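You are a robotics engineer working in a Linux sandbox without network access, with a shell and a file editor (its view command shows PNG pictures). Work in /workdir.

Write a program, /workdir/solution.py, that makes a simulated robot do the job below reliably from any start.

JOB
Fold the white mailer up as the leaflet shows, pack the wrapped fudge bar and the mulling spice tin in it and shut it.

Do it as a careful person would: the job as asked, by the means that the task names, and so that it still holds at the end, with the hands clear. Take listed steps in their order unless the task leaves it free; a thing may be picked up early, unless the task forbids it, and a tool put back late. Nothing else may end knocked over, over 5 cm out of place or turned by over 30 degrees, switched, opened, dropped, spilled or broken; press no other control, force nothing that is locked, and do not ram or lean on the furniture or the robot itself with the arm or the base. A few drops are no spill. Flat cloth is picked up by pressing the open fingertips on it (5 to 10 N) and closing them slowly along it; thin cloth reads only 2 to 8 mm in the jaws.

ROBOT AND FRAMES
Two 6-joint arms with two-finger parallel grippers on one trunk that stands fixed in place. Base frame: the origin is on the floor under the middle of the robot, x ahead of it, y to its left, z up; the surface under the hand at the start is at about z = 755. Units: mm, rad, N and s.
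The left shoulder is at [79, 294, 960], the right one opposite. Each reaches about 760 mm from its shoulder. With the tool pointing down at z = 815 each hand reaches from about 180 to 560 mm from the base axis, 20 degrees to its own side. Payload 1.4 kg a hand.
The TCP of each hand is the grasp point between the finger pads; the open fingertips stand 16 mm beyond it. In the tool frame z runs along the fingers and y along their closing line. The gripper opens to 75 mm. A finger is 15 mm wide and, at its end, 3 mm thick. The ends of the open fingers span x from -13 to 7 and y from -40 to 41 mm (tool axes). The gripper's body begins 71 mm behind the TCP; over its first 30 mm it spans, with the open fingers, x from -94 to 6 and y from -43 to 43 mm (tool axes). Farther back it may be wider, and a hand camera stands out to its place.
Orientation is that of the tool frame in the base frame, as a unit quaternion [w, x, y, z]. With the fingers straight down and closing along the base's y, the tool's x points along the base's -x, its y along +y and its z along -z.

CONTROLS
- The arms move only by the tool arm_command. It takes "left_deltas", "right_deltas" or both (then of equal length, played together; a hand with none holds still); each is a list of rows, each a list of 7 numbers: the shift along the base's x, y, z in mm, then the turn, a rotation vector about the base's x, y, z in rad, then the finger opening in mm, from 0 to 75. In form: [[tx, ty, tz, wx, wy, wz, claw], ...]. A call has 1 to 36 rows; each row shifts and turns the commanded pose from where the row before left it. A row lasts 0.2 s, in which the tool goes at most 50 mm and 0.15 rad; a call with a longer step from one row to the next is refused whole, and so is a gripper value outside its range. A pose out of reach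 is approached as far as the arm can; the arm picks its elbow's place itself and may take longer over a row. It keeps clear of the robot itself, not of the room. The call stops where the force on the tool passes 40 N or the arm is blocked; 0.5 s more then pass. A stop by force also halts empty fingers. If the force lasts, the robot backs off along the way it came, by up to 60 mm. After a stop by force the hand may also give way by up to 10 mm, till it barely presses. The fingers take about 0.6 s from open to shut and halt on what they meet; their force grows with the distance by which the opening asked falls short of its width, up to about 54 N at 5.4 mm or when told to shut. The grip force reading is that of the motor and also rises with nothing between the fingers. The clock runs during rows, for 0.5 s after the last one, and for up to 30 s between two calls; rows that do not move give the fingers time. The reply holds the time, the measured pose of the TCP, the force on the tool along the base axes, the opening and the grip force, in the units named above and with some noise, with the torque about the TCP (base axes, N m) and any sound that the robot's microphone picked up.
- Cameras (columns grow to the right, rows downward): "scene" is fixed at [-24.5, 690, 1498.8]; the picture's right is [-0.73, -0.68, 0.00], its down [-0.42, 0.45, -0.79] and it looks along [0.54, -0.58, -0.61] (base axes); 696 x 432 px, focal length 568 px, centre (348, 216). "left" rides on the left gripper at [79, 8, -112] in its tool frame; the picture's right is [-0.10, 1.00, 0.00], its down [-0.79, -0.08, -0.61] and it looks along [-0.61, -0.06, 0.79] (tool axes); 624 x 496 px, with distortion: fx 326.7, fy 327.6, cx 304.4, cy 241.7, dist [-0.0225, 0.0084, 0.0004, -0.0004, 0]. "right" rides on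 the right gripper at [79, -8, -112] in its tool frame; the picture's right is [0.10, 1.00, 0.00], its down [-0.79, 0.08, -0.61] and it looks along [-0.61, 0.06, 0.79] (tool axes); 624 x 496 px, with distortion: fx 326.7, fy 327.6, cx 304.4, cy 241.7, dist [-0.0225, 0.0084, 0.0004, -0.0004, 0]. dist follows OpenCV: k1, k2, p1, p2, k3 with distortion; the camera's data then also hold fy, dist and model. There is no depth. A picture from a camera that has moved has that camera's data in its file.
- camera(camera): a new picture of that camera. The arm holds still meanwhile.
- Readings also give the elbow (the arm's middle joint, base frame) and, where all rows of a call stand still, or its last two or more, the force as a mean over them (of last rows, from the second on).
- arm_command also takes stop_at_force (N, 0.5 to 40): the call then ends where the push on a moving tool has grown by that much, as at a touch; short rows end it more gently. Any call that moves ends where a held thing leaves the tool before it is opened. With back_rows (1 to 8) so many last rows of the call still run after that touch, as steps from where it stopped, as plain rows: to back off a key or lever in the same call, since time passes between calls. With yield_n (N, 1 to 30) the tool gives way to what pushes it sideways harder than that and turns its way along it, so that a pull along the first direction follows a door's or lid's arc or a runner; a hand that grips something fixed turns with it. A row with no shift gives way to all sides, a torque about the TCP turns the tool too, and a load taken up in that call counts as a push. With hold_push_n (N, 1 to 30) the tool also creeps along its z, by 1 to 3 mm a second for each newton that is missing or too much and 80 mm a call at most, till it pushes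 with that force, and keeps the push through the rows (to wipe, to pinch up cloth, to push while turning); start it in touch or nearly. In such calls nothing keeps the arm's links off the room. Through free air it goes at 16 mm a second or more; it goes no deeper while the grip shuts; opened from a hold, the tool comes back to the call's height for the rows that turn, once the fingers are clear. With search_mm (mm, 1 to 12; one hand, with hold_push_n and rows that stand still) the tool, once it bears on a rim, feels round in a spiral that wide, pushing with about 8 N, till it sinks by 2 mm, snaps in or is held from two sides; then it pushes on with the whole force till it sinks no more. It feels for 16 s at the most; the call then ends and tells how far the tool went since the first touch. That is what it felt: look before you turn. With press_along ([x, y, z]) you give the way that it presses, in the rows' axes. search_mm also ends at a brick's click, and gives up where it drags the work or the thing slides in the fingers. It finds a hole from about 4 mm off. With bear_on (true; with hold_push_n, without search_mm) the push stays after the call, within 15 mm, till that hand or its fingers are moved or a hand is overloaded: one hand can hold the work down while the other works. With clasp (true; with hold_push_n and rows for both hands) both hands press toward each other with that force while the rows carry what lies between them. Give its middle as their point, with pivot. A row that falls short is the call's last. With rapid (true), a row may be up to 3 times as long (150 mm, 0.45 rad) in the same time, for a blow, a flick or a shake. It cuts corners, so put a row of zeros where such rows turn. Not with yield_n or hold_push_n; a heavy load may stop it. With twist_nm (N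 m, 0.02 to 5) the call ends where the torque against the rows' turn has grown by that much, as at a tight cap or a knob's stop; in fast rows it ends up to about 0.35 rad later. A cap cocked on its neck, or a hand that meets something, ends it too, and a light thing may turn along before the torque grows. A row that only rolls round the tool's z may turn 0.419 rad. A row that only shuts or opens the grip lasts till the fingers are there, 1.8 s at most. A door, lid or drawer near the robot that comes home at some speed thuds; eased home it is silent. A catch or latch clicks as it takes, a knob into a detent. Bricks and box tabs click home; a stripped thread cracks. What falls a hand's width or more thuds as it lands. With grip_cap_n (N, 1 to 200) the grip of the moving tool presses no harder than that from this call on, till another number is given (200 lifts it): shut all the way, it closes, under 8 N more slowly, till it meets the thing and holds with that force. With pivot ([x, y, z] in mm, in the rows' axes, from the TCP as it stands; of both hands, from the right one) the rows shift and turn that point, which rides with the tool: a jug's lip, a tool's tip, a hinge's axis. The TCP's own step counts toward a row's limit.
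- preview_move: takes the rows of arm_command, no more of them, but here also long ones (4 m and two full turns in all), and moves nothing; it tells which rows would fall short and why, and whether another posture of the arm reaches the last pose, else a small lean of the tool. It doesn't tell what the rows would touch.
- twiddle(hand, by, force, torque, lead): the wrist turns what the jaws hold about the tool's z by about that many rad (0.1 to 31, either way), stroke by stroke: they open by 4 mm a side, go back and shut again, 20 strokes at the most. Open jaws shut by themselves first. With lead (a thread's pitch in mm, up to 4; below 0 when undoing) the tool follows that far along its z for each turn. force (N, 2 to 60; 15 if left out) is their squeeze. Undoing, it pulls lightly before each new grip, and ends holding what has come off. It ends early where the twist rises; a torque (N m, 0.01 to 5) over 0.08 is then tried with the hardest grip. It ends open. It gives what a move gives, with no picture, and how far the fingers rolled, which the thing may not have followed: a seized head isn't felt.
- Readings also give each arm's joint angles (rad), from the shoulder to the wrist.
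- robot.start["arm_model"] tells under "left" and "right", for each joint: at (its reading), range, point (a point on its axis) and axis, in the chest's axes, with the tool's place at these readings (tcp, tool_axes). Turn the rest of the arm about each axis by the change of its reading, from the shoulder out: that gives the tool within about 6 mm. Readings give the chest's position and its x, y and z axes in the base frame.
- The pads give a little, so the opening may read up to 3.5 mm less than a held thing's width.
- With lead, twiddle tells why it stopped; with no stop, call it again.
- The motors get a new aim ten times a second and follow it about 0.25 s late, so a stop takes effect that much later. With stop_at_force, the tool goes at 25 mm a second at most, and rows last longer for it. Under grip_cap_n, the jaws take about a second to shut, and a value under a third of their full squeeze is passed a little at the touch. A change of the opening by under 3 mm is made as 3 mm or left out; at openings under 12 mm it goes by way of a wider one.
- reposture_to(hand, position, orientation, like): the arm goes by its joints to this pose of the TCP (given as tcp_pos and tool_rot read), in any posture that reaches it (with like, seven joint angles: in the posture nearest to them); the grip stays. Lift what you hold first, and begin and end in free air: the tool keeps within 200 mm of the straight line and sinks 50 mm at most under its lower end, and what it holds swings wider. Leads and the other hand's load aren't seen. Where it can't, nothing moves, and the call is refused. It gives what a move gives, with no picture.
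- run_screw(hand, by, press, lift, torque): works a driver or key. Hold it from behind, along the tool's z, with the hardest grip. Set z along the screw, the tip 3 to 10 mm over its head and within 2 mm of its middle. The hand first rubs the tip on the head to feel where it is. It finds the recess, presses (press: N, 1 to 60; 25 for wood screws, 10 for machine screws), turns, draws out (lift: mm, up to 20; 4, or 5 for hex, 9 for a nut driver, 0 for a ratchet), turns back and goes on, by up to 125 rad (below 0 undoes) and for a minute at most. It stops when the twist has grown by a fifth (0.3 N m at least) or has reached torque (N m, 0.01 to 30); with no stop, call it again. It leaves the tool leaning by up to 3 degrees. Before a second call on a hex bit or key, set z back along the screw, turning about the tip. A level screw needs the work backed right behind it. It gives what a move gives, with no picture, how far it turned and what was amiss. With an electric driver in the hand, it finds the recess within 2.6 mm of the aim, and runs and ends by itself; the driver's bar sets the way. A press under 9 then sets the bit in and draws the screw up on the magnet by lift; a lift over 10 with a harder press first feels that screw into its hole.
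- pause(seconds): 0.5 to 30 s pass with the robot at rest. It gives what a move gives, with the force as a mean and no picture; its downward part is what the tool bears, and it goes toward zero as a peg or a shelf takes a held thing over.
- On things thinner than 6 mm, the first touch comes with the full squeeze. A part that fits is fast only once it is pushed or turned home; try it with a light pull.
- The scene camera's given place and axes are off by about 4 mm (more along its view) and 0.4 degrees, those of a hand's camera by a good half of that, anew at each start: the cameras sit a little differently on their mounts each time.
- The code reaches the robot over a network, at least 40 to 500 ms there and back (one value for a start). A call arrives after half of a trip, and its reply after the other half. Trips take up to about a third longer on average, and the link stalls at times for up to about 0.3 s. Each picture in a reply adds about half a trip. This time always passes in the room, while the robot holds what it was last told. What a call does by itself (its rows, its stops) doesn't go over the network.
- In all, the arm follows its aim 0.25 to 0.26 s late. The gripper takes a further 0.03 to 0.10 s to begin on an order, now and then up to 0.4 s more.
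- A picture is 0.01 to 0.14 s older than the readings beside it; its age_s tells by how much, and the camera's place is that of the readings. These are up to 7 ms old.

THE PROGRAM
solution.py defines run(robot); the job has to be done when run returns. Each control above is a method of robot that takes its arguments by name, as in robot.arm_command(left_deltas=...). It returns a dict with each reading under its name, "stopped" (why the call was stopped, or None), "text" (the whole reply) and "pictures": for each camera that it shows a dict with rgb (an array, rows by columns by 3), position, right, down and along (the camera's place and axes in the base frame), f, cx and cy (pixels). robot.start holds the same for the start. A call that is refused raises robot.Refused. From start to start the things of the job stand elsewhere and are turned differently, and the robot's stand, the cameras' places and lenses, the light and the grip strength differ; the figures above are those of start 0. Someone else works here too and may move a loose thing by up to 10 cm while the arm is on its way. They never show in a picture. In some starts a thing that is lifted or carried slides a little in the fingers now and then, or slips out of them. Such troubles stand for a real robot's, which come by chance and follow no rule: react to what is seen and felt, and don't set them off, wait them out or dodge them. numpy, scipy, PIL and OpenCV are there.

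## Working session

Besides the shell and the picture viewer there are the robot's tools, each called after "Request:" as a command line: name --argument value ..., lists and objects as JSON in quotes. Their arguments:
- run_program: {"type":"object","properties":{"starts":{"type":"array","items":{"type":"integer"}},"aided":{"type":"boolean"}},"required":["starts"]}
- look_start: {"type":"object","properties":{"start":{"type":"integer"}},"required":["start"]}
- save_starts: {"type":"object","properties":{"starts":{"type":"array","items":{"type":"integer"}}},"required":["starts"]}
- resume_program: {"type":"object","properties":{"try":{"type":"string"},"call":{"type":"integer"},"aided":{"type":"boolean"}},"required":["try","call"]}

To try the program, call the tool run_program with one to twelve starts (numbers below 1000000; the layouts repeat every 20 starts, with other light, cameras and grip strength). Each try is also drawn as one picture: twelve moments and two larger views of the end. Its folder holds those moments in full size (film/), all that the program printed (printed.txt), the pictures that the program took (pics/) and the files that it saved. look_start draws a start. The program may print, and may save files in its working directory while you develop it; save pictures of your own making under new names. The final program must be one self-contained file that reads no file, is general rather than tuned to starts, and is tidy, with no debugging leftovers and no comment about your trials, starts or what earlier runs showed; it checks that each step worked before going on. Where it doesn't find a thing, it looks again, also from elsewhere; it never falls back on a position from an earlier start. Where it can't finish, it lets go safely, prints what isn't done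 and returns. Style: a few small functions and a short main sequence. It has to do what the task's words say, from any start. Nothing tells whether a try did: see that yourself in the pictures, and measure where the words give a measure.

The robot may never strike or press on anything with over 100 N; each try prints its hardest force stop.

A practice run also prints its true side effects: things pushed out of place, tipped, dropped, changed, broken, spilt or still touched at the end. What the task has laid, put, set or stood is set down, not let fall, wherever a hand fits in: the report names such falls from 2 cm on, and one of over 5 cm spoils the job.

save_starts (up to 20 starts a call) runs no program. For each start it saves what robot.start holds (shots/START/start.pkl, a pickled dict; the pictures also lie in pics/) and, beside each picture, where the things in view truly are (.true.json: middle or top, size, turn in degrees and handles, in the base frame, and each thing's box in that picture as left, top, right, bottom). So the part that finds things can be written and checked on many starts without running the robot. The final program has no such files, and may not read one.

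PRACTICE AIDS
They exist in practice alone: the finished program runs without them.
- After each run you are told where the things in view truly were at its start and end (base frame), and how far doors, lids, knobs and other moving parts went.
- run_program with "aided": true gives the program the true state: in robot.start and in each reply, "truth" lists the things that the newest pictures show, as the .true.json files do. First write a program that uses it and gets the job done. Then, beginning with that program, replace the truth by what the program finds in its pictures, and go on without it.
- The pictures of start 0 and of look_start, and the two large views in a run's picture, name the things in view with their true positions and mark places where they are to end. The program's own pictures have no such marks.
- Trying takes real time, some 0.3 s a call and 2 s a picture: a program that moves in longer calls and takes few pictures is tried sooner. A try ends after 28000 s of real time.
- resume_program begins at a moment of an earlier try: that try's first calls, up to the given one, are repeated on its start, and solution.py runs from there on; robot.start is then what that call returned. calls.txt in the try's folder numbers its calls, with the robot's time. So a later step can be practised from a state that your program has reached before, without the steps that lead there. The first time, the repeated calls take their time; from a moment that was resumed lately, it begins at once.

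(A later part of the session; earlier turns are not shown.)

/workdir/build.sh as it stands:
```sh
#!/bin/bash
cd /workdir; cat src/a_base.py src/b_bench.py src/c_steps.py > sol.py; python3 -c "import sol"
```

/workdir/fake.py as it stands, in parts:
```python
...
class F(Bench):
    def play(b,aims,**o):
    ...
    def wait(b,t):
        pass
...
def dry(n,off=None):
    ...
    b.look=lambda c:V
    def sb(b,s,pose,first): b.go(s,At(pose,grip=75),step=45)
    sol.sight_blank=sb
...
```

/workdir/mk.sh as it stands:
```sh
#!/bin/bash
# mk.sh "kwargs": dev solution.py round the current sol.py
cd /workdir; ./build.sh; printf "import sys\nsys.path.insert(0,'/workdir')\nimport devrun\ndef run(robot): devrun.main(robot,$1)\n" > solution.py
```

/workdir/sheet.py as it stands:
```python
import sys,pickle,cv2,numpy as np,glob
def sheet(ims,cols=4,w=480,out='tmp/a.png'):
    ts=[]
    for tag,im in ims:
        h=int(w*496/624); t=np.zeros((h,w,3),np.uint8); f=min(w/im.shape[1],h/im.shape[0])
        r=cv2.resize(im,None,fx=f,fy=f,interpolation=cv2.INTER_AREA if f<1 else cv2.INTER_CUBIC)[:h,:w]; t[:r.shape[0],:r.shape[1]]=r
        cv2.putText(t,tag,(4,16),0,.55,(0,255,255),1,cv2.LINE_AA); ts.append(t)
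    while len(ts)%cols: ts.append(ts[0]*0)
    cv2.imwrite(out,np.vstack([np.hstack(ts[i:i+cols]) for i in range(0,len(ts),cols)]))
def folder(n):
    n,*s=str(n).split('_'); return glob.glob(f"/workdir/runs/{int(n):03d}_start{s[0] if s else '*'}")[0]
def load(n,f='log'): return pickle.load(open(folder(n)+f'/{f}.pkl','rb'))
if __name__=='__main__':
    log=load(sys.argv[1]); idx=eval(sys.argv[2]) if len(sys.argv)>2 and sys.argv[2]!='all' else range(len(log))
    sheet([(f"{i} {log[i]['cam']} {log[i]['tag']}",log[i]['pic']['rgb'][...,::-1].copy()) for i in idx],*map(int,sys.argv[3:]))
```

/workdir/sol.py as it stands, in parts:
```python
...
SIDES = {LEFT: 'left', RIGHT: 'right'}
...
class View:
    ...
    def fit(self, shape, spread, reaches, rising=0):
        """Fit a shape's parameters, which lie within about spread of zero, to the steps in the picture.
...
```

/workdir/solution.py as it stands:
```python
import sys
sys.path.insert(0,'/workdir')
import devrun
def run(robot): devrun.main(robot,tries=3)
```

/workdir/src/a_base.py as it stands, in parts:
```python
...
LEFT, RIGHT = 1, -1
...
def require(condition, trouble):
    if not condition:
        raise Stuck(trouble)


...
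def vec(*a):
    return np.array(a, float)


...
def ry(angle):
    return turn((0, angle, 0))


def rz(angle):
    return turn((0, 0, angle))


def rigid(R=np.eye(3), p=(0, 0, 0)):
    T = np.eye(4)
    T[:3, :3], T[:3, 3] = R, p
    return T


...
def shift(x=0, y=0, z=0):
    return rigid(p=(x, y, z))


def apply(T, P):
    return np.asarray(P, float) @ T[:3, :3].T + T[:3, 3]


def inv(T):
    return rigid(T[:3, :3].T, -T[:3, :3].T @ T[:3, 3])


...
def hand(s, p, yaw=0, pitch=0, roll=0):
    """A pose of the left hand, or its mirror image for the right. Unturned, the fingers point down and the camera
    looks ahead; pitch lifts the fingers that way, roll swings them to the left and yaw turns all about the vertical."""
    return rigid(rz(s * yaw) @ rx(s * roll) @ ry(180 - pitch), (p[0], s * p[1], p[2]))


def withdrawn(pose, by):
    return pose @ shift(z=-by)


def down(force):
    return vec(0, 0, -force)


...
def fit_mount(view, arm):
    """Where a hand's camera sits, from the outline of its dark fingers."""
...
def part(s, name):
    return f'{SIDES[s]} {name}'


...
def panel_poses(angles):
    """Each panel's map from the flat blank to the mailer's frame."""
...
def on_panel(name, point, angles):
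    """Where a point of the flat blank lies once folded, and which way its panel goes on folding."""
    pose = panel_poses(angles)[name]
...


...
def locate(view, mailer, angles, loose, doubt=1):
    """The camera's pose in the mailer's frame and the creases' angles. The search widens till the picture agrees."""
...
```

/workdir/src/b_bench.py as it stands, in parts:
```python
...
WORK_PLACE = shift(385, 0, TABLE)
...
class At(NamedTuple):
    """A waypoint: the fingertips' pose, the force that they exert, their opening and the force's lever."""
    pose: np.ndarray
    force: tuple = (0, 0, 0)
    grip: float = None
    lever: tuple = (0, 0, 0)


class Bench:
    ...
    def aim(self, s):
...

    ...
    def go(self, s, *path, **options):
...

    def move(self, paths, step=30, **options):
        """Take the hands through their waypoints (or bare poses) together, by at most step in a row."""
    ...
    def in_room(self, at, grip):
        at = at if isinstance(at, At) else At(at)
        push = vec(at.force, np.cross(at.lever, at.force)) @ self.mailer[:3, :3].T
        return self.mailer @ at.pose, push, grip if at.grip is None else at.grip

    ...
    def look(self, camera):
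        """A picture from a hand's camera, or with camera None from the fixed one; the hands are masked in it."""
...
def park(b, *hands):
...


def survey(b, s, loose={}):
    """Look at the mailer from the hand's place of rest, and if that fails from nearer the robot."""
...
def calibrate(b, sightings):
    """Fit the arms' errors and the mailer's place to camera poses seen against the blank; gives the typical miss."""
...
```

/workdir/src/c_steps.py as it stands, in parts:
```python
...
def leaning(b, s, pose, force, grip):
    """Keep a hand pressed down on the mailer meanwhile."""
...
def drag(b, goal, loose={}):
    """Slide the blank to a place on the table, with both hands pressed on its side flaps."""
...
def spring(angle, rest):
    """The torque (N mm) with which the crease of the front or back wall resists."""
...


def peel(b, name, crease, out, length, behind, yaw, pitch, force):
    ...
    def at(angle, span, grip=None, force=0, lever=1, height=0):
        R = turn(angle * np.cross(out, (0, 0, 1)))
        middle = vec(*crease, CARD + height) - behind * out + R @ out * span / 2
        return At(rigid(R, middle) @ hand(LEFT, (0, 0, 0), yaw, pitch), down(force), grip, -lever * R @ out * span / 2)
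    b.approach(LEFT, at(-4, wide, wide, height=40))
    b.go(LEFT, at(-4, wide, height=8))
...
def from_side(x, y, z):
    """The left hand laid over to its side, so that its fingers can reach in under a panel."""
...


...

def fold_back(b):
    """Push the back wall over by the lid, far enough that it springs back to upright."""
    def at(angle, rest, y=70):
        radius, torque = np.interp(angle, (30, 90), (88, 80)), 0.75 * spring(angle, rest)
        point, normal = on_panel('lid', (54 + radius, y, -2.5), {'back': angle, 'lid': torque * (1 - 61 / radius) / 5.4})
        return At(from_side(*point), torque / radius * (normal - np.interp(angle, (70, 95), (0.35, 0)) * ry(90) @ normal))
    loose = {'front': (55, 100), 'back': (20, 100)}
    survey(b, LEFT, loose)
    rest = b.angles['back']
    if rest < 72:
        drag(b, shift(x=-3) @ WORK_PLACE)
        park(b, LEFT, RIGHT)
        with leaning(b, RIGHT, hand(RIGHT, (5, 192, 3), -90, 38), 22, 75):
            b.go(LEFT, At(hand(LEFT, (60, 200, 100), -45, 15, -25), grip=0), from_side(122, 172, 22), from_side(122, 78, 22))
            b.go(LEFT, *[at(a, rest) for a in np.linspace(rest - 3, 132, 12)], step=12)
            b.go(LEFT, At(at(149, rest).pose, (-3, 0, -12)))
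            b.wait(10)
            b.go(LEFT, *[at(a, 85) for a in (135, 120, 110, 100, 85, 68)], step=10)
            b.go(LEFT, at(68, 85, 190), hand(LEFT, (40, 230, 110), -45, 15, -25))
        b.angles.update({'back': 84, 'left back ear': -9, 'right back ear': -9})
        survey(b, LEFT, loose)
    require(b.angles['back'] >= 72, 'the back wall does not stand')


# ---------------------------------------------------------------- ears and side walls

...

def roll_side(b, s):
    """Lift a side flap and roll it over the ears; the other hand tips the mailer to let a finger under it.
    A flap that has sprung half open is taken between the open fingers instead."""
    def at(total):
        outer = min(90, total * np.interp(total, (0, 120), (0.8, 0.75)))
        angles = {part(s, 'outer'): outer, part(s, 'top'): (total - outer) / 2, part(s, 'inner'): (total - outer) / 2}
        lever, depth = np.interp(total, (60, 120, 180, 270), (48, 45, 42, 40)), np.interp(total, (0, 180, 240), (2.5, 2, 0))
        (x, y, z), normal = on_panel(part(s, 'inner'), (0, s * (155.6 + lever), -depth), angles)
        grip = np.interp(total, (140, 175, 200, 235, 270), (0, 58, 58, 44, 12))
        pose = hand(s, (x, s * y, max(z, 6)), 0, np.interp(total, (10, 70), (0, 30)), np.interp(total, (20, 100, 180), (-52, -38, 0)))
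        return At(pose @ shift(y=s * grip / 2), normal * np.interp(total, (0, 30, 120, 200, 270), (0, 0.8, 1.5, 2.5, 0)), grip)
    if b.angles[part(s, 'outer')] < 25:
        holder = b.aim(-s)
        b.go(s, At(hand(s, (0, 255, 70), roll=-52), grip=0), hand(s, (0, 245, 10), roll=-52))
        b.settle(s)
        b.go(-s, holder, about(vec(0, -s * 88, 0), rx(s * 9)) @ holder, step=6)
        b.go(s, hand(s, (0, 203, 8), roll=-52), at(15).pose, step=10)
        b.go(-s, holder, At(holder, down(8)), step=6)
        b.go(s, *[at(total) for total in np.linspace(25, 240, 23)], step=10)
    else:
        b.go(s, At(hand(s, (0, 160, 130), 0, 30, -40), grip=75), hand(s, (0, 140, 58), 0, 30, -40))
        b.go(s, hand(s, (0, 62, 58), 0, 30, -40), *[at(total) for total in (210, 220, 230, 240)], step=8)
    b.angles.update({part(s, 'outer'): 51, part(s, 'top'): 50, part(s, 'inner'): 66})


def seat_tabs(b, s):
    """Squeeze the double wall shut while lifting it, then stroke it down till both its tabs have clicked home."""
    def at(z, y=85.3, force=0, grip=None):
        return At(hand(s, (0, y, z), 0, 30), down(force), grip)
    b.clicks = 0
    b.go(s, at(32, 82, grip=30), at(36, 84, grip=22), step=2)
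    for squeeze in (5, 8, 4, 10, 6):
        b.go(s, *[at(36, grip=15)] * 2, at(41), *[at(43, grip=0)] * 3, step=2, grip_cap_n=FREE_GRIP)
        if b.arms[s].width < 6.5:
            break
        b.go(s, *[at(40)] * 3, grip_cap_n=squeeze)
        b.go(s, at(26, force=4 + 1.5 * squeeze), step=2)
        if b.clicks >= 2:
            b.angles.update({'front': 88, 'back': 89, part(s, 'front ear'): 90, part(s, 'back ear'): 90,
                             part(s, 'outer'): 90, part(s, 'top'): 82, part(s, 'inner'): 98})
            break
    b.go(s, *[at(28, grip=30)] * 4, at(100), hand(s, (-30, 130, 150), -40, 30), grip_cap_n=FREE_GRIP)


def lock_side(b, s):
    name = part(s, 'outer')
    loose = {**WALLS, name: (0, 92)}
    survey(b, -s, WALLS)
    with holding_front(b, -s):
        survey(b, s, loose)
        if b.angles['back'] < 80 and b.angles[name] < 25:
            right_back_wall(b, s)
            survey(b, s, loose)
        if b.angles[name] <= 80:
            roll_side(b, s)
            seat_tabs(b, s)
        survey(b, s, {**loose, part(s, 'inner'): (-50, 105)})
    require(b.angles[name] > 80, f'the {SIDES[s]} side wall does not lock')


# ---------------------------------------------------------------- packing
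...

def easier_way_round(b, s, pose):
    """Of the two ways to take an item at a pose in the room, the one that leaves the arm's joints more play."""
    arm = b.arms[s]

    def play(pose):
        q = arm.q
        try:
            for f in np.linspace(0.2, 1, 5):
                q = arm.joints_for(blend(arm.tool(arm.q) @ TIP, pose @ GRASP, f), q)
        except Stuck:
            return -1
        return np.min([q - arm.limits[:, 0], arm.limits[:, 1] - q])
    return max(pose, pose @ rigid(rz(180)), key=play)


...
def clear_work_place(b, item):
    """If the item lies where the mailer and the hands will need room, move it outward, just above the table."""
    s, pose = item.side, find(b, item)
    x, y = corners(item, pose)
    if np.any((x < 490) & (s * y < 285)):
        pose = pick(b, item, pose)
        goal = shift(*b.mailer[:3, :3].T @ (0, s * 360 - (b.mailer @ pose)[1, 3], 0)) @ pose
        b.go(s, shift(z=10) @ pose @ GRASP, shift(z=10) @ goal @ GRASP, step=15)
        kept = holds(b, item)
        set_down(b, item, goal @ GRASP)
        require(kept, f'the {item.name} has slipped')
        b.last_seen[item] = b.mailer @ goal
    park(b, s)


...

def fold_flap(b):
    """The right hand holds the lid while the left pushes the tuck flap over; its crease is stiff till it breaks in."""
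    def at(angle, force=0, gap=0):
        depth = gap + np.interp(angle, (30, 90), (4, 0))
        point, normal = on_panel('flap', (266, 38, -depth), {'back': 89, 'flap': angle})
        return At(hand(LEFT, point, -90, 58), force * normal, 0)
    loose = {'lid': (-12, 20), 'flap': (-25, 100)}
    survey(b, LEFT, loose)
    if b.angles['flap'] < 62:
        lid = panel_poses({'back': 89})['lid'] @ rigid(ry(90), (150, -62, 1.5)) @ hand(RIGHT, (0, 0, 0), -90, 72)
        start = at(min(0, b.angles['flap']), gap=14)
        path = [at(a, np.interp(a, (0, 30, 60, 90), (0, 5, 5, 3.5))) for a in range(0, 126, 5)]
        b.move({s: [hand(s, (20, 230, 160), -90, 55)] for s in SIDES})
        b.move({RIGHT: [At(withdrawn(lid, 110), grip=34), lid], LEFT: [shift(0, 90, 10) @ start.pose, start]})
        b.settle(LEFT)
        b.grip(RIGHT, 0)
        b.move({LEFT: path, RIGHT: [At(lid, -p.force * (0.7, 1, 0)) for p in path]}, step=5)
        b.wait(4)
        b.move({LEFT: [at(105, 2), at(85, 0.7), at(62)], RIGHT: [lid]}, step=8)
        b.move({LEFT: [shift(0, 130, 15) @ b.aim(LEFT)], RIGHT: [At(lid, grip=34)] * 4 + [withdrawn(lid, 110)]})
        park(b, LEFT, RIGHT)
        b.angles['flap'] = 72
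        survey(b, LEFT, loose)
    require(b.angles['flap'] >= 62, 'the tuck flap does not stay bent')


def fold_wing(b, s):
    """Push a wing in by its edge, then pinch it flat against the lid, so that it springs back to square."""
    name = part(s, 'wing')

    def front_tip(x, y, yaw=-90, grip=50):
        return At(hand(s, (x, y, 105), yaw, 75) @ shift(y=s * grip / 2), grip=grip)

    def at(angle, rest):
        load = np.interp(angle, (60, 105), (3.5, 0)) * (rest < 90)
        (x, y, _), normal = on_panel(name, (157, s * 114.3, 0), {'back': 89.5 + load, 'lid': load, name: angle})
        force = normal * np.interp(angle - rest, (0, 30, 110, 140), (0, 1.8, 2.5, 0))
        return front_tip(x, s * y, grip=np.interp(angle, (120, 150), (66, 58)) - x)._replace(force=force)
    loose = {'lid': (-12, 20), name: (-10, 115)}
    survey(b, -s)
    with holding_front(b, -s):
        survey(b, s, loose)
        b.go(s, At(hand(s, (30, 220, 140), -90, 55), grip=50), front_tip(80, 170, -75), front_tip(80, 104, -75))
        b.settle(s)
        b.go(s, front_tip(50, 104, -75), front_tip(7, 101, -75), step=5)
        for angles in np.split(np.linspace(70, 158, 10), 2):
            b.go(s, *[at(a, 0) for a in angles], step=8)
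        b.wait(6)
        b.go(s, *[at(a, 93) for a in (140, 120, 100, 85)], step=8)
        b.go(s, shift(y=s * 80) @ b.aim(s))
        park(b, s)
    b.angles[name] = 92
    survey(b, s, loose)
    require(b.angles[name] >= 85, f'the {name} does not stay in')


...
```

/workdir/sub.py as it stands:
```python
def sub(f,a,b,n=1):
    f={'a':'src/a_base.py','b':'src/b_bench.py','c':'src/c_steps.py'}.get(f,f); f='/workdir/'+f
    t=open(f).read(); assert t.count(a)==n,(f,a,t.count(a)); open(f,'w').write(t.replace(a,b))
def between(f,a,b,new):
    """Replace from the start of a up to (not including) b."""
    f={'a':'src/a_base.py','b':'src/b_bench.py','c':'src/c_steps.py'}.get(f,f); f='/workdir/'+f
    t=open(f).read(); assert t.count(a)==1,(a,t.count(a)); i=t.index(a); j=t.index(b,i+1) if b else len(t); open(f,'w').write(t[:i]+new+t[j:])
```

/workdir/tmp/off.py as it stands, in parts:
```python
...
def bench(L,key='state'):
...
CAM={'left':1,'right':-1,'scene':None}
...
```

View /workdir/tmp/a.png

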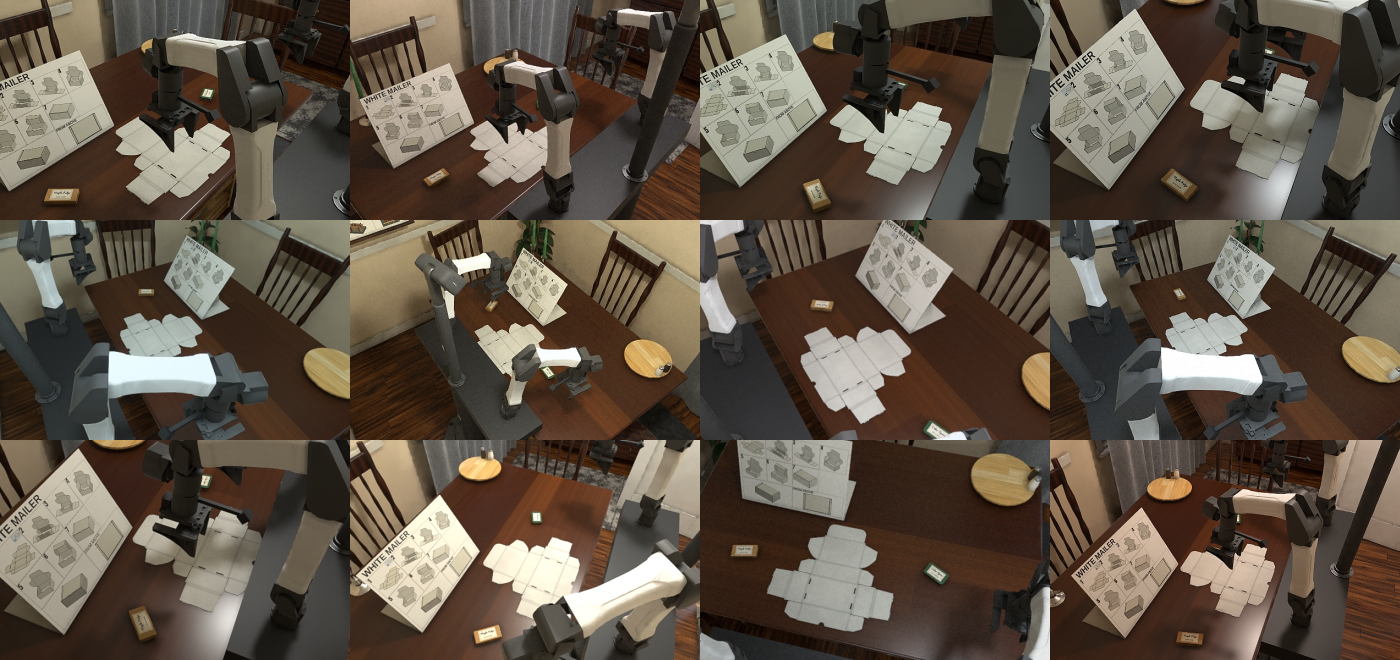

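```bash
cd /workdir && python3 - <<'E'
from sub import *
# At: torque instead of lever
sub('b','''the force that they exert, their opening and the force's lever."""''','''the force that they exert, their opening and their torque (N mm)."""''')
sub('b','    lever: tuple = (0, 0, 0)','    torque: tuple = (0, 0, 0)')
sub('b','vec(at.force, np.cross(at.lever, at.force))','vec(at.force, at.torque)')
sub('c','down(force), grip, -lever * R @ out * span / 2)','down(force), grip,\n                  np.cross(down(force), lever * R @ out * span / 2))')
# fold_back
between('c','def fold_back(b):','# ---------------------------------------------------------------- ears','''def push_back_wall(b):
    """Push the back wall over by the lid, far enough that it springs back to upright."""
    def at(angle, rest, y=70):
        radius, torque = np.interp(angle, (30, 90), (88, 80)), 0.75 * spring(angle, rest)
        point, normal = on_panel('lid', (54 + radius, y, -2.5), {'back': angle, 'lid': torque * (1 - 61 / radius) / 5.4})
        return At(from_side(*point), torque / radius * (normal - np.interp(angle, (70, 95), (0.35, 0)) * ry(90) @ normal))

    def push(*path):
        level = [at.force * vec(1, 1, 0) for at in path]
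        braced = [At(holder, down(22) - force, torque=np.cross(force, (0, 260, 0))) for force in level]
        b.move({LEFT: path, RIGHT: braced}, step=10)
    rest, holder = b.angles['back'], hand(RIGHT, (5, 192, 3), -90, 38)
    drag(b, shift(x=-3) @ WORK_PLACE)
    park(b, LEFT, RIGHT)
    with leaning(b, RIGHT, holder, 22, 75):
        b.go(LEFT, At(hand(LEFT, (60, 200, 100), -45, 15, -25), grip=0), from_side(122, 172, 22), from_side(122, 78, 22))
        push(*[at(a, rest) for a in np.linspace(rest - 3, 132, 12)])
        push(At(at(149, rest).pose, (-3, 0, -12)))
        b.wait(10)
        push(*[at(a, 85) for a in (135, 120, 110, 100, 85, 68)])
        b.go(LEFT, at(68, 85, 190), hand(LEFT, (40, 230, 110), -45, 15, -25))
    b.angles.update({'back': 86, 'left back ear': -9, 'right back ear': -9})


def fold_back(b):
    """The side walls only lock if the back wall stays all but upright, so it gets a second push if it needs one."""
    loose = {'front': (55, 100), 'back': (20, 100)}
    survey(b, LEFT, loose)
    for _ in range(2):
        if b.angles['back'] < 85:
            push_back_wall(b)
            survey(b, LEFT, loose)
    require(b.angles['back'] >= 80, 'the back wall does not stand')


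''')
# roll_side
sub('c','np.interp(total, (140, 175, 200, 235, 270), (0, 58, 58, 44, 12))','np.interp(total, (125, 160, 200, 235, 270), (0, 72, 72, 48, 12))')
sub('c','''        b.go(s, *[at(total) for total in np.linspace(25, 240, 23)], step=10)
''','''        for totals in (range(25, 170, 10), range(170, 250, 10)):
            b.go(s, *map(at, totals), step=10)
''')
sub('c',"    b.angles.update({part(s, 'outer'): 51, part(s, 'top'): 50, part(s, 'inner'): 66})","    b.angles.update(side_wall(s, 51, 45, 66))")
sub('c','''            b.angles.update({'front': 88, 'back': 89, part(s, 'front ear'): 90, part(s, 'back ear'): 90,
                             part(s, 'outer'): 90, part(s, 'top'): 82, part(s, 'inner'): 98})
''','''            b.angles.update({**side_wall(s), part(s, 'front ear'): 90, part(s, 'back ear'): 90}, front=88, back=89)
''')
sub('c','def roll_side(b, s):','''def side_wall(s, outer=90, top=82, inner=98):
    """The angles of a side wall's three creases; locked, unless others are given."""
    return {part(s, 'outer'): outer, part(s, 'top'): top, part(s, 'inner'): inner}


def roll_side(b, s):''')
sub('c','''        angles = {part(s, 'outer'): outer, part(s, 'top'): (total - outer) / 2, part(s, 'inner'): (total - outer) / 2}
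''','''        angles = side_wall(s, outer, (total - outer) / 2, (total - outer) / 2)
''')
sub('c','''side wall does not lock')
''','''side wall does not lock')
    b.angles.update(side_wall(s))
''')
# way round
between('c','def easier_way_round','    arm = b.arms[s]','''def cramped(pose):
    """Whether the folded mailer would be in the way of a hand's camera, in taking an item at a pose in the room."""
    x, y, _ = apply(inv(WORK_PLACE) @ pose, (-155, 0, 0))
    return x < 110 and abs(y) < 175


def easier_way_round(b, s, pose):
    """Of the two ways to take an item at a pose in the room, the one that leaves the arm more room and play."""
''')
sub('c','''    return max(pose, pose @ rigid(rz(180)), key=play)''','''    return max(pose, pose @ rigid(rz(180)), key=lambda way: (play(way) > 0.15 and not cramped(way), play(way)))''')
sub('c','''    if np.any((x < 490) & (s * y < 285)):''','''    if np.any((x < 490) & (s * y < 285)) or cramped(easier_way_round(b, s, pose)):''')
# flap
between('c','def fold_flap(b):','def fold_wing','''def bend_flap(b):
    """The right hand holds the lid. The left twists the tuck flap till its crease breaks in, then pushes it on over."""
    def twisted(angle):
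        flap = panel_poses({'back': 89, 'flap': angle})['flap']
        return flap @ rigid(ry(90), (256, 52, 1.5)) @ hand(LEFT, (0, 0, 0), -90, 58)

    def pushed(angle, force):
        point, normal = on_panel('flap', (266, 45, 0), {'back': 89, 'flap': angle})
        return At(hand(LEFT, point - (20, 0, 0), -90, 58), force * normal, 40)
    lid = panel_poses({'back': 89})['lid'] @ rigid(ry(90), (150, -62, 1.5)) @ hand(RIGHT, (0, 0, 0), -90, 72)
    holds = {LEFT: twisted(b.angles['flap']), RIGHT: lid}
    b.move({s: [hand(s, (20, 230, 160), -90, 55), At(withdrawn(pose, 110), grip=34), pose] for s, pose in holds.items()})
    b.move({s: [At(pose, grip=0)] * 4 for s, pose in holds.items()})
    require(min(arm.width for arm in b.arms.values()) > 0.7, 'the lid is not between the fingers')
    b.go(LEFT, *map(twisted, np.linspace(b.angles['flap'], 50, 7)))
    b.wait(2)
    b.go(LEFT, twisted(35), *[At(twisted(35), grip=40)] * 3, pushed(30, 0))
    path = [pushed(a, np.interp(a, (30, 90), (0, 3.5))) for a in range(35, 126, 5)]
    b.move({LEFT: path, RIGHT: [At(lid, -at.force * (0.7, 1, 0)) for at in path]}, step=5)
    b.wait(4)
    b.move({LEFT: [pushed(105, 2), pushed(85, 0.7), pushed(62, 0)], RIGHT: [lid]}, step=8)
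    b.move({LEFT: [shift(0, 130, 15) @ b.aim(LEFT)], RIGHT: [At(lid, grip=34)] * 4 + [withdrawn(lid, 110)]})
    park(b, LEFT, RIGHT)
    b.angles['flap'] = 74


def fold_flap(b):
    loose = {'lid': (-12, 20), 'flap': (-25, 100)}
    survey(b, LEFT, loose)
    if b.angles['flap'] < 62:
        bend_flap(b)
        survey(b, LEFT, loose)
    require(b.angles['flap'] >= 62, 'the tuck flap does not stay bent')


''')
sub('c',"front_tip(50, 104, -75), front_tip(7, 101, -75), step=5)","front_tip(50, 104, -75), front_tip(7, 101, -75)._replace(force=(-1.3, 0, 0)), step=5)")
sub('fake.py',"def sb(b,s,pose,first): b.go","def sb(b,s,pose,first): b.go")
E
./build.sh && python3 fake.py c 9 2>&1 | grep -i "start\|limits\|flap\|back_wall\|roll\|STUCK\|Error\|line" | cut -c1-260
```

```text
start 9 calls 297 rows 2007
  limits
   push_back_wall:974 {'L body/left wing': -8}
   push_back_wall:979 {'L fin+1/left wing': 1}
   right_back_wall:1064 {'L body/lid': 1, 'L body/flap': 3, 'L body/left wing': 3}
   right_back_wall:1065 {'L body/lid': 1, 'L body/flap': 3, 'L body/left wing': 3}
   roll_side:1091 {'L fin+1/left top': 7, 'L fin+1/left inner': 8}
   carry_in:1270 {'L body/flap': 8}
   carry_in:1270 {'R body/flap': 8}
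   bend_flap:1297 {'R body/right wing': 5}
   bend_flap:1298 {'R fin-1/right wing': -1}
   bend_flap:1304 {'R fin-1/right wing': -1}
   bend_flap:1306 {'R fin-1/right wing': -1}
   bend_flap:1307 {'R body/right wing': 5}
   fold_wing:1341 {'L fin+1/lid': 0, 'L body/left wing': -10, 'L fin+1/flap': 1}
   fold_wing:1343 {'L fin+1/lid': 2, 'L fin+1/flap': 6, 'L body/left wing': -4, 'L fin+1/left wing': 8}
   fold_wing:1341 {'R body/right wing': -10, 'R fin-1/lid': 0, 'R fin-1/flap': 1}
   fold_wing:1343 {'R fin-1/lid': 2, 'R fin-1/flap': 6, 'R body/right wing': -4, 'R fin-1/right wing': 8}
   shut_lid:1396 {'L fin+1/flap': -5}
   shut_lid:1397 {'L fin+1/flap': -11}
   tuck_flap:1380 {'L fin+1/flap': -12, 'L fin+1/lid': 6}
   tuck_flap:1380 {'L fin+1/flap': -11}
   tuck_flap:1380 {'L fin+1/flap': -11}
   tuck_flap:1380 {'L fin+1/flap': -11}
   tuck_flap:1380 {'L fin+1/flap': -2}
   tuck_flap:1380 {'L body/other body': 25}
   tuck_flap:1380 {'L body/other body': 25}
   shut_lid:1399 {'L body/other body': 25, 'L fin+1/flap': -3, 'L body/flap': -8}
   shut_lid:1402 {'L body/flap': -8, 'L fin+1/flap': -11}
```

```bash
cd /workdir && cat tmp/data.py; cat tmp/e6.py
```

```text
from off import *
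from sheet import folder
import glob,os
def dataset(runs):
    out=[]
    for run in runs:
        f=folder(run)
        if not os.path.exists(f+'/ck_1.pkl'): continue
        cal=pickle.load(open(f+'/ck_1.pkl','rb'))[1]; log=load(run)
        off=(cal['mailer']-true_mailer(log[0]['truth']))[:3,3]; dyaw=yaw_of(cal['mailer'])-yaw_of(true_mailer(log[0]['truth']))
        steps=[(int(l.split()[1]),int(l.split(' call ')[1].split()[0])) for l in open(f+'/out.txt') if l.startswith('STEP')]
        for i,L in enumerate(log):
            if 'after' not in L: continue
            try: M=true_mailer(L['truth'])
            except KeyError: continue
            n=int(L['tag'].split()[0])
            out.append(dict(run=run,i=i,L=L,s=CAM[L['cam']],M=rigid(rz(yaw_of(M)+dyaw),M[:3,3]+off),A={**L['after']['angles'],**angles_of(L['truth'])},cal=cal,step=max(k for k,c in steps if c<n),tag=L['tag'].split()[1].split(':')[0]))
    return out
def setup(d,true=True):
    b=bench(d['L'])
    for s in SIDES: b.arms[s].bias=d['cal']['arms'][s].bias.copy()
    if true: b.mailer,b.angles=d['M'],dict(d['A'])
    return b
RUNS=['65_%d'%n for n in(102,104,105,106,107,109,110,111,117)]
from data import *
from dev import ab
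from multiprocessing import Pool
import time
cv2.setNumThreads(1)
def one(d):
    b=setup(d); s=d['s']; v=b.look(s); c0=inv(b.mailer)@v.pose
    c,*_=fit_mailer(v,search_place(v,c0,b.angles,8)[1],b.angles,{},1); ref=(c@inv(b.arms[s].mount)@TIP)[:3,3]
    b=setup(d,False); FIT=[]; fit=sol.fit_mailer
    def f2(*a): r=fit(*a); FIT.append(round(r[2],2)); return r
    sol.fit_mailer=f2; t0=time.time(); loose=d['L']['loose']; pre=dict(b.angles)
    try: b.sight(s,loose)
    except Stuck: FIT.append('FAIL')
    sol.fit_mailer=fit
    e=b.tips(s)[:3,3]-ref; da={k:b.angles[k]-d['A'][k] for k in loose}
    txt=f"{d['run']} {d['i']} s{d['step']} {d['tag']} {'LR'[s<0]} {FIT} e{e.round().astype(int)} "+' '.join(f"{ab(k)}{'=' if k in loose else '!'}{b.angles[k]:.0f}/{d['A'][k]:.0f}" for k in PANELS if abs(b.angles[k]-d['A'][k])>(2.5 if k in loose else 5))
    return txt,e,da,FIT,time.time()-t0
if __name__=='__main__':
    runs=eval(sys.argv[2]) if len(sys.argv)>2 else RUNS
    D=[d for d in dataset(runs) if eval(sys.argv[1])]; R=Pool(2).map(one,D,4); G={}
    for txt,e,da,F,t in R:
        if np.abs(e).max()>2.5 or max([0,*map(abs,da.values())])>4 or len(F)>2: print(txt)
        for k,x in da.items(): G.setdefault(k.replace('left ','').replace('right ',''),[]).append(x)
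    print(len(R),'time',np.mean([r[4] for r in R]).round(1),'agree pct',np.percentile([r[3][0] for r in R],[0,5,25,50]),'pos rms',np.sqrt(np.mean([r[1]**2 for r in R],0)).round(1))
    print({k:f'{np.median(x):.1f}±{np.std(x):.1f}' for k,x in G.items()})
```

```bash
cd /workdir && cat off.py | head -30; cat > tmp/e11.py <<'E'
from data import *
from multiprocessing import Pool
cv2.setNumThreads(1)
def one(run):
    log=load(run); out=[]; S=[]; b0=None
    for i,L in enumerate(log):
        if 'sight_blank' not in L['tag']: continue
        if len(S)==8: break
        b=bench(L); s=CAM[L['cam']]
        if b0 is not None:
            b.mailer=b0.mailer
            for k in SIDES: b.arms[k].offsets,b.arms[k].bias,b.arms[k].mount=b0.arms[k].offsets,b0.arms[k].bias,b0.arms[k].mount
        F=[]; fit=sol.fit_mailer
        def f2(*a): r=fit(*a); F.append(round(r[2],2)); return r
        sol.fit_mailer=f2
        v=b.look(s); arm=b.arms[s]
        if len(S)%4==0: arm.mount=fit_mount(v,arm)
        try: S.append((s,arm.q,locate(v,b.mailer,b.angles,{},3)[0])); out.append(f'{F}{calibrate(b,S):.1f}')
        except Stuck: out.append(f'{F}X')
        sol.fit_mailer=fit; b0=b
        if 'X' in out[-1]: break
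    return run+' '+' '.join(out)
if __name__=='__main__': print(*Pool(2).map(one,['65_113','65_102','65_105','65_110']),sep='\n')
E
cd tmp && OMP_NUM_THREADS=1 python3 e11.py
```

```text
65_113 [np.float64(0.93)]0.1 [np.float64(0.95)]0.3 [np.float64(0.93)]0.3 [np.float64(0.95)]0.3 [np.float64(0.96)]0.4 [np.float64(0.97)]0.4 [np.float64(0.93)]0.4 [np.float64(0.98)]0.4
65_102 [np.float64(0.82)]0.1 [np.float64(0.96)]0.5 [np.float64(0.83)]0.5 [np.float64(0.96)]0.5 [np.float64(0.94)]0.6 [np.float64(0.95)]0.6 [np.float64(0.83)]0.5 [np.float64(0.96)]0.6
65_105 [np.float64(0.93)]0.1 [np.float64(0.98)]0.4 [np.float64(0.96)]0.6 [np.float64(0.98)]0.6 [np.float64(0.91)]0.5 [np.float64(0.94)]0.5 [np.float64(0.9)]0.5 [np.float64(0.93)]0.5
65_110 [np.float64(0.93)]0.1 [np.float64(0.95)]0.3 [np.float64(0.96)]0.5 [np.float64(0.97)]0.6 [np.float64(0.93)]0.6 [np.float64(0.94)]0.6 [np.float64(0.91)]0.5 [np.float64(0.95)]0.5cat: off.py: No such file or directory
```

```bash
cd /workdir && rm -rf src_066 && cp -r src src_066 && ./mk.sh "tries=3"
```

```text
(no output)
```

Request:
run_program --starts '[120,121,123,128,132,134,135,136,138,139,113,105]' --aided true

```text
start 120: the program ran to its end; ended at 1219 s after 588 calls; force stops 1, the hardest at 40 N; side effects: none; picture: runs/066_start120/film.png
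truly, at the start (base frame, mm): white mailer middle [425.0, 80.0, 756.0], turned -90.0 degrees; wrapped fudge bar middle [578.0, 449.0, 764.0], turned -136.0 degrees; white mailer inside top [429.0, 80.0, 758.0], turned -90.0 degrees; mulling spice tin middle [589.0, -283.0, 764.0], turned -66.0 degrees; white mailer left front ear middle [342.0, 189.0, 756.0], turned to -0.0 degrees (shut 90.0, open 0.0); white mailer left wall top middle [425.0, 233.0, 756.0], turned to 0.0 degrees (shut 90.0, open 0.0); white mailer left outer wall middle [425.0, 199.0, 756.0], turned to -0.0 degrees (shut 90.0, open 0.0); white mailer left inner wall middle [425.0, 266.0, 756.0], turned to 0.0 degrees (shut 90.0, open 0.0); white mailer front wall middle [341.0, 80.0, 756.0], turned to 0.0 degrees (shut 90.0, open 0.0); white mailer left back ear middle [508.0, 189.0, 756.0], turned to 0.0 degrees (shut 90.0, open 0.0); white mailer back wall middle [510.0, 80.0, 756.0], turned to -0.0 degrees (shut 90.0, open 0.0); white mailer right front ear middle [342.0, -29.0, 756.0], turned to -0.0 degrees (shut 90.0, open 0.0); white mailer left lid wing middle [593.0, 179.0, 756.0], turned to 0.0 degrees (shut 90.0, open 0.0); white mailer right outer wall middle [425.0, -39.0, 756.0], turned to -0.0 degrees (shut 90.0, open 0.0); white mailer lid middle [592.0, 80.0, 756.0], turned to -0.0 degrees (shut 90.0, open 0.0); white mailer right back ear middle [508.0, -29.0, 756.0], turned to 0.0 degrees (shut 90.0, open 0.0)
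truly, at the end (base frame, mm): white mailer middle [340.0, 145.0, 756.0], turned -88.0 degrees; wrapped fudge bar middle [338.0, 179.0, 767.0], turned -179.0 degrees; white mailer inside top [344.0, 145.0, 758.0], turned -88.0 degrees; mulling spice tin middle [338.0, 114.0, 767.0], turned 1.0 degrees; white mailer tuck flap middle [370.0, 146.0, 926.0], turned to 83.4 degrees (shut 90.0, open 0.0); white mailer lid middle [396.0, 147.0, 870.0], turned to -0.3 degrees (shut 90.0, open 0.0); white mailer left lid wing middle [371.0, 223.0, 871.0], turned to 90.1 degrees (shut 90.0, open 0.0); white mailer right lid wing middle [376.0, 69.0, 871.0], turned to 89.9 degrees (shut 90.0, open 0.0); white mailer left wall top middle [338.0, 230.0, 818.0], turned to 81.2 degrees (shut 90.0, open 0.0); white mailer right wall top middle [343.0, 60.0, 818.0], turned to 85.6 degrees (shut 90.0, open 0.0); white mailer back wall middle [395.0, 147.0, 787.0], turned to 89.4 degrees (shut 90.0, open 0.0); white mailer left inner wall middle [338.0, 227.0, 789.0], turned to 98.0 degrees (shut 90.0, open 0.0); white mailer front wall middle [286.0, 144.0, 787.0], turned to 89.6 degrees (shut 90.0, open 0.0); white mailer right inner wall middle [343.0, 64.0, 788.0], turned to 93.7 degrees (shut 90.0, open 0.0); white mailer left outer wall middle [338.0, 234.0, 787.0], turned to 89.6 degrees (shut 90.0, open 0.0); white mailer right outer wall middle [343.0, 57.0, 787.0], turned to 89.5 degrees (shut 90.0, open 0.0)
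truly, parts that move: white mailer left front ear turns from 90 (shut) to 0 (open) degrees: -0 at the start, -27.8 to 155.6 on the way, 89.5 at the end; white mailer left wall top turns from 90 (shut) to 0 (open) degrees: 0 at the start, -0.1 to 96.7 on the way, 81.2 at the end; white mailer left outer wall turns from 90 (shut) to 0 (open) degrees: -0 at the start, -0 to 90.3 on the way, 89.6 at the end; white mailer left inner wall turns from 90 (shut) to 0 (open) degrees: 0 at the start, 0 to 112.2 on the way, 98 at the end; white mailer front wall turns from 90 (shut) to 0 (open) degrees: 0 at the start, 0 to 148.6 on the way, 89.6 at the end; white mailer left back ear turns from 90 (shut) to 0 (open) degrees: 0 at the start, -37.6 to 148.6 on the way, 89.5 at the end; white mailer back wall turns from 90 (shut) to 0 (open) degrees: -0 at the start, -0.1 to 150.8 on the way, 89.4 at the end; white mailer right front ear turns from 90 (shut) to 0 (open) degrees: -0 at the start, -27.8 to 160.3 on the way, 89.5 at the end
FAILED 15 shut the lid

start 121: the program ran to its end; ended at 873 s after 465 calls; force stops 0; side effects: none; picture: runs/066_start121/film.png
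truly, at the start (base frame, mm): white mailer middle [325.0, 80.0, 756.0], turned -90.0 degrees; wrapped fudge bar middle [493.0, 380.0, 764.0], turned 13.0 degrees; white mailer inside top [329.0, 80.0, 758.0], turned -90.0 degrees; mulling spice tin middle [490.0, -304.0, 764.0], turned -168.0 degrees; white mailer right inner wall middle [325.0, -106.0, 756.0], turned to 0.0 degrees (shut 90.0, open 0.0); white mailer right wall top middle [325.0, -73.0, 756.0], turned to 0.0 degrees (shut 90.0, open 0.0); white mailer right outer wall middle [325.0, -39.0, 756.0], turned to -0.0 degrees (shut 90.0, open 0.0); white mailer right front ear middle [242.0, -29.0, 756.0], turned to -0.0 degrees (shut 90.0, open 0.0); white mailer right back ear middle [408.0, -29.0, 756.0], turned to 0.0 degrees (shut 90.0, open 0.0); white mailer right lid wing middle [493.0, -19.0, 756.0], turned to 0.0 degrees (shut 90.0, open 0.0); white mailer front wall middle [241.0, 80.0, 756.0], turned to 0.0 degrees (shut 90.0, open 0.0); white mailer back wall middle [410.0, 80.0, 756.0], turned to -0.0 degrees (shut 90.0, open 0.0); white mailer left inner wall middle [325.0, 266.0, 756.0], turned to 0.0 degrees (shut 90.0, open 0.0); white mailer lid middle [492.0, 80.0, 756.0], turned to -0.0 degrees (shut 90.0, open 0.0); white mailer left wall top middle [325.0, 233.0, 756.0], turned to 0.0 degrees (shut 90.0, open 0.0); white mailer left front ear middle [242.0, 189.0, 756.0], turned to -0.0 degrees (shut 90.0, open 0.0)
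truly, at the end (base frame, mm): white mailer middle [376.0, 0.0, 756.0], turned -88.0 degrees; white mailer left wall top middle [373.0, 86.0, 818.0], turned to 84.5 degrees (shut 90.0, open 0.0); white mailer right wall top middle [378.0, -85.0, 818.0], turned to 82.3 degrees (shut 90.0, open 0.0); white mailer left lid wing middle [374.0, 76.0, 793.0], turned to 92.6 degrees (shut 90.0, open 0.0); white mailer left outer wall middle [373.0, 89.0, 787.0], turned to 89.6 degrees (shut 90.0, open 0.0); white mailer right lid wing middle [379.0, -76.0, 793.0], turned to 91.1 degrees (shut 90.0, open 0.0); white mailer left inner wall middle [373.0, 82.0, 788.0], turned to 94.8 degrees (shut 90.0, open 0.0); white mailer right outer wall middle [378.0, -88.0, 787.0], turned to 89.6 degrees (shut 90.0, open 0.0); white mailer right inner wall middle [378.0, -81.0, 788.0], turned to 97.0 degrees (shut 90.0, open 0.0); white mailer lid middle [376.0, 0.0, 815.0], turned to 91.4 degrees (shut 90.0, open 0.0); white mailer tuck flap middle [324.0, -1.0, 786.0], turned to 88.1 degrees (shut 90.0, open 0.0); white mailer front wall middle [321.0, -1.0, 787.0], turned to 89.4 degrees (shut 90.0, open 0.0); white mailer back wall middle [429.0, 2.0, 787.0], turned to 91.0 degrees (shut 90.0, open 0.0); leaflet middle [731.0, 309.0, 888.0], turned -90.0 degrees
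truly, parts that move: white mailer right inner wall turns from 90 (shut) to 0 (open) degrees: 0 at the start, 0 to 110.9 on the way, 97 at the end; white mailer right wall top turns from 90 (shut) to 0 (open) degrees: 0 at the start, -0.7 to 98 on the way, 82.3 at the end; white mailer right outer wall turns from 90 (shut) to 0 (open) degrees: -0 at the start, -0.7 to 90.4 on the way, 89.6 at the end; white mailer right front ear turns from 90 (shut) to 0 (open) degrees: -0 at the start, -27.8 to 155.5 on the way, 89.6 at the end; white mailer right back ear turns from 90 (shut) to 0 (open) degrees: 0 at the start, -35.4 to 149.8 on the way, 89.5 at the end; white mailer right lid wing turns from 90 (shut) to 0 (open) degrees: 0 at the start, -1.5 to 155.3 on the way, 91.1 at the end; white mailer front wall turns from 90 (shut) to 0 (open) degrees: 0 at the start, 0 to 148.5 on the way, 89.4 at the end; white mailer back wall turns from 90 (shut) to 0 (open) degrees: -0 at the start, -0.2 to 150.2 on the way, 91 at the end
all done

start 123: the program ran to its end; ended at 1126 s after 499 calls; force stops 0; side effects: none; picture: runs/066_start123/film.png
truly, at the start (base frame, mm): white mailer middle [325.0, -70.0, 756.0], turned -90.0 degrees; wrapped fudge bar middle [454.0, 312.0, 764.0], turned -7.0 degrees; white mailer inside top [329.0, -70.0, 758.0], turned -90.0 degrees; mulling spice tin middle [457.0, -337.0, 764.0], turned -98.0 degrees; white mailer left inner wall middle [325.0, 116.0, 756.0], turned to 0.0 degrees (shut 90.0, open 0.0); white mailer left wall top middle [325.0, 83.0, 756.0], turned to 0.0 degrees (shut 90.0, open 0.0); white mailer right outer wall middle [325.0, -189.0, 756.0], turned to -0.0 degrees (shut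 90.0, open 0.0); white mailer left outer wall middle [325.0, 49.0, 756.0], turned to -0.0 degrees (shut 90.0, open 0.0); white mailer right front ear middle [242.0, -179.0, 756.0], turned to -0.0 degrees (shut 90.0, open 0.0); white mailer right wall top middle [325.0, -223.0, 756.0], turned to 0.0 degrees (shut 90.0, open 0.0); white mailer front wall middle [241.0, -70.0, 756.0], turned to 0.0 degrees (shut 90.0, open 0.0); white mailer left front ear middle [242.0, 39.0, 756.0], turned to -0.0 degrees (shut 90.0, open 0.0); white mailer left back ear middle [408.0, 39.0, 756.0], turned to 0.0 degrees (shut 90.0, open 0.0); white mailer right inner wall middle [325.0, -256.0, 756.0], turned to 0.0 degrees (shut 90.0, open 0.0); white mailer right back ear middle [408.0, -179.0, 756.0], turned to 0.0 degrees (shut 90.0, open 0.0); white mailer back wall middle [410.0, -70.0, 756.0], turned to -0.0 degrees (shut 90.0, open 0.0)
truly, at the end (base frame, mm): white mailer middle [377.0, 7.0, 756.0], turned -81.0 degrees; white mailer left wall top middle [363.0, 91.0, 818.0], turned to 84.1 degrees (shut 90.0, open 0.0); white mailer right wall top middle [391.0, -77.0, 818.0], turned to 82.0 degrees (shut 90.0, open 0.0); white mailer left lid wing middle [365.0, 82.0, 793.0], turned to 91.2 degrees (shut 90.0, open 0.0); white mailer left outer wall middle [362.0, 94.0, 787.0], turned to 89.6 degrees (shut 90.0, open 0.0); white mailer left inner wall middle [364.0, 87.0, 788.0], turned to 95.2 degrees (shut 90.0, open 0.0); white mailer right lid wing middle [390.0, -69.0, 793.0], turned to 90.5 degrees (shut 90.0, open 0.0); white mailer right outer wall middle [391.0, -81.0, 787.0], turned to 89.6 degrees (shut 90.0, open 0.0); white mailer right inner wall middle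 [390.0, -74.0, 788.0], turned to 97.2 degrees (shut 90.0, open 0.0); white mailer lid middle [377.0, 7.0, 816.0], turned to 90.8 degrees (shut 90.0, open 0.0); white mailer tuck flap middle [326.0, -2.0, 787.0], turned to 88.8 degrees (shut 90.0, open 0.0); white mailer front wall middle [323.0, -2.0, 787.0], turned to 89.2 degrees (shut 90.0, open 0.0); white mailer back wall middle [429.0, 15.0, 787.0], turned to 91.2 degrees (shut 90.0, open 0.0); leaflet middle [740.0, 150.0, 888.0], turned -90.0 degrees
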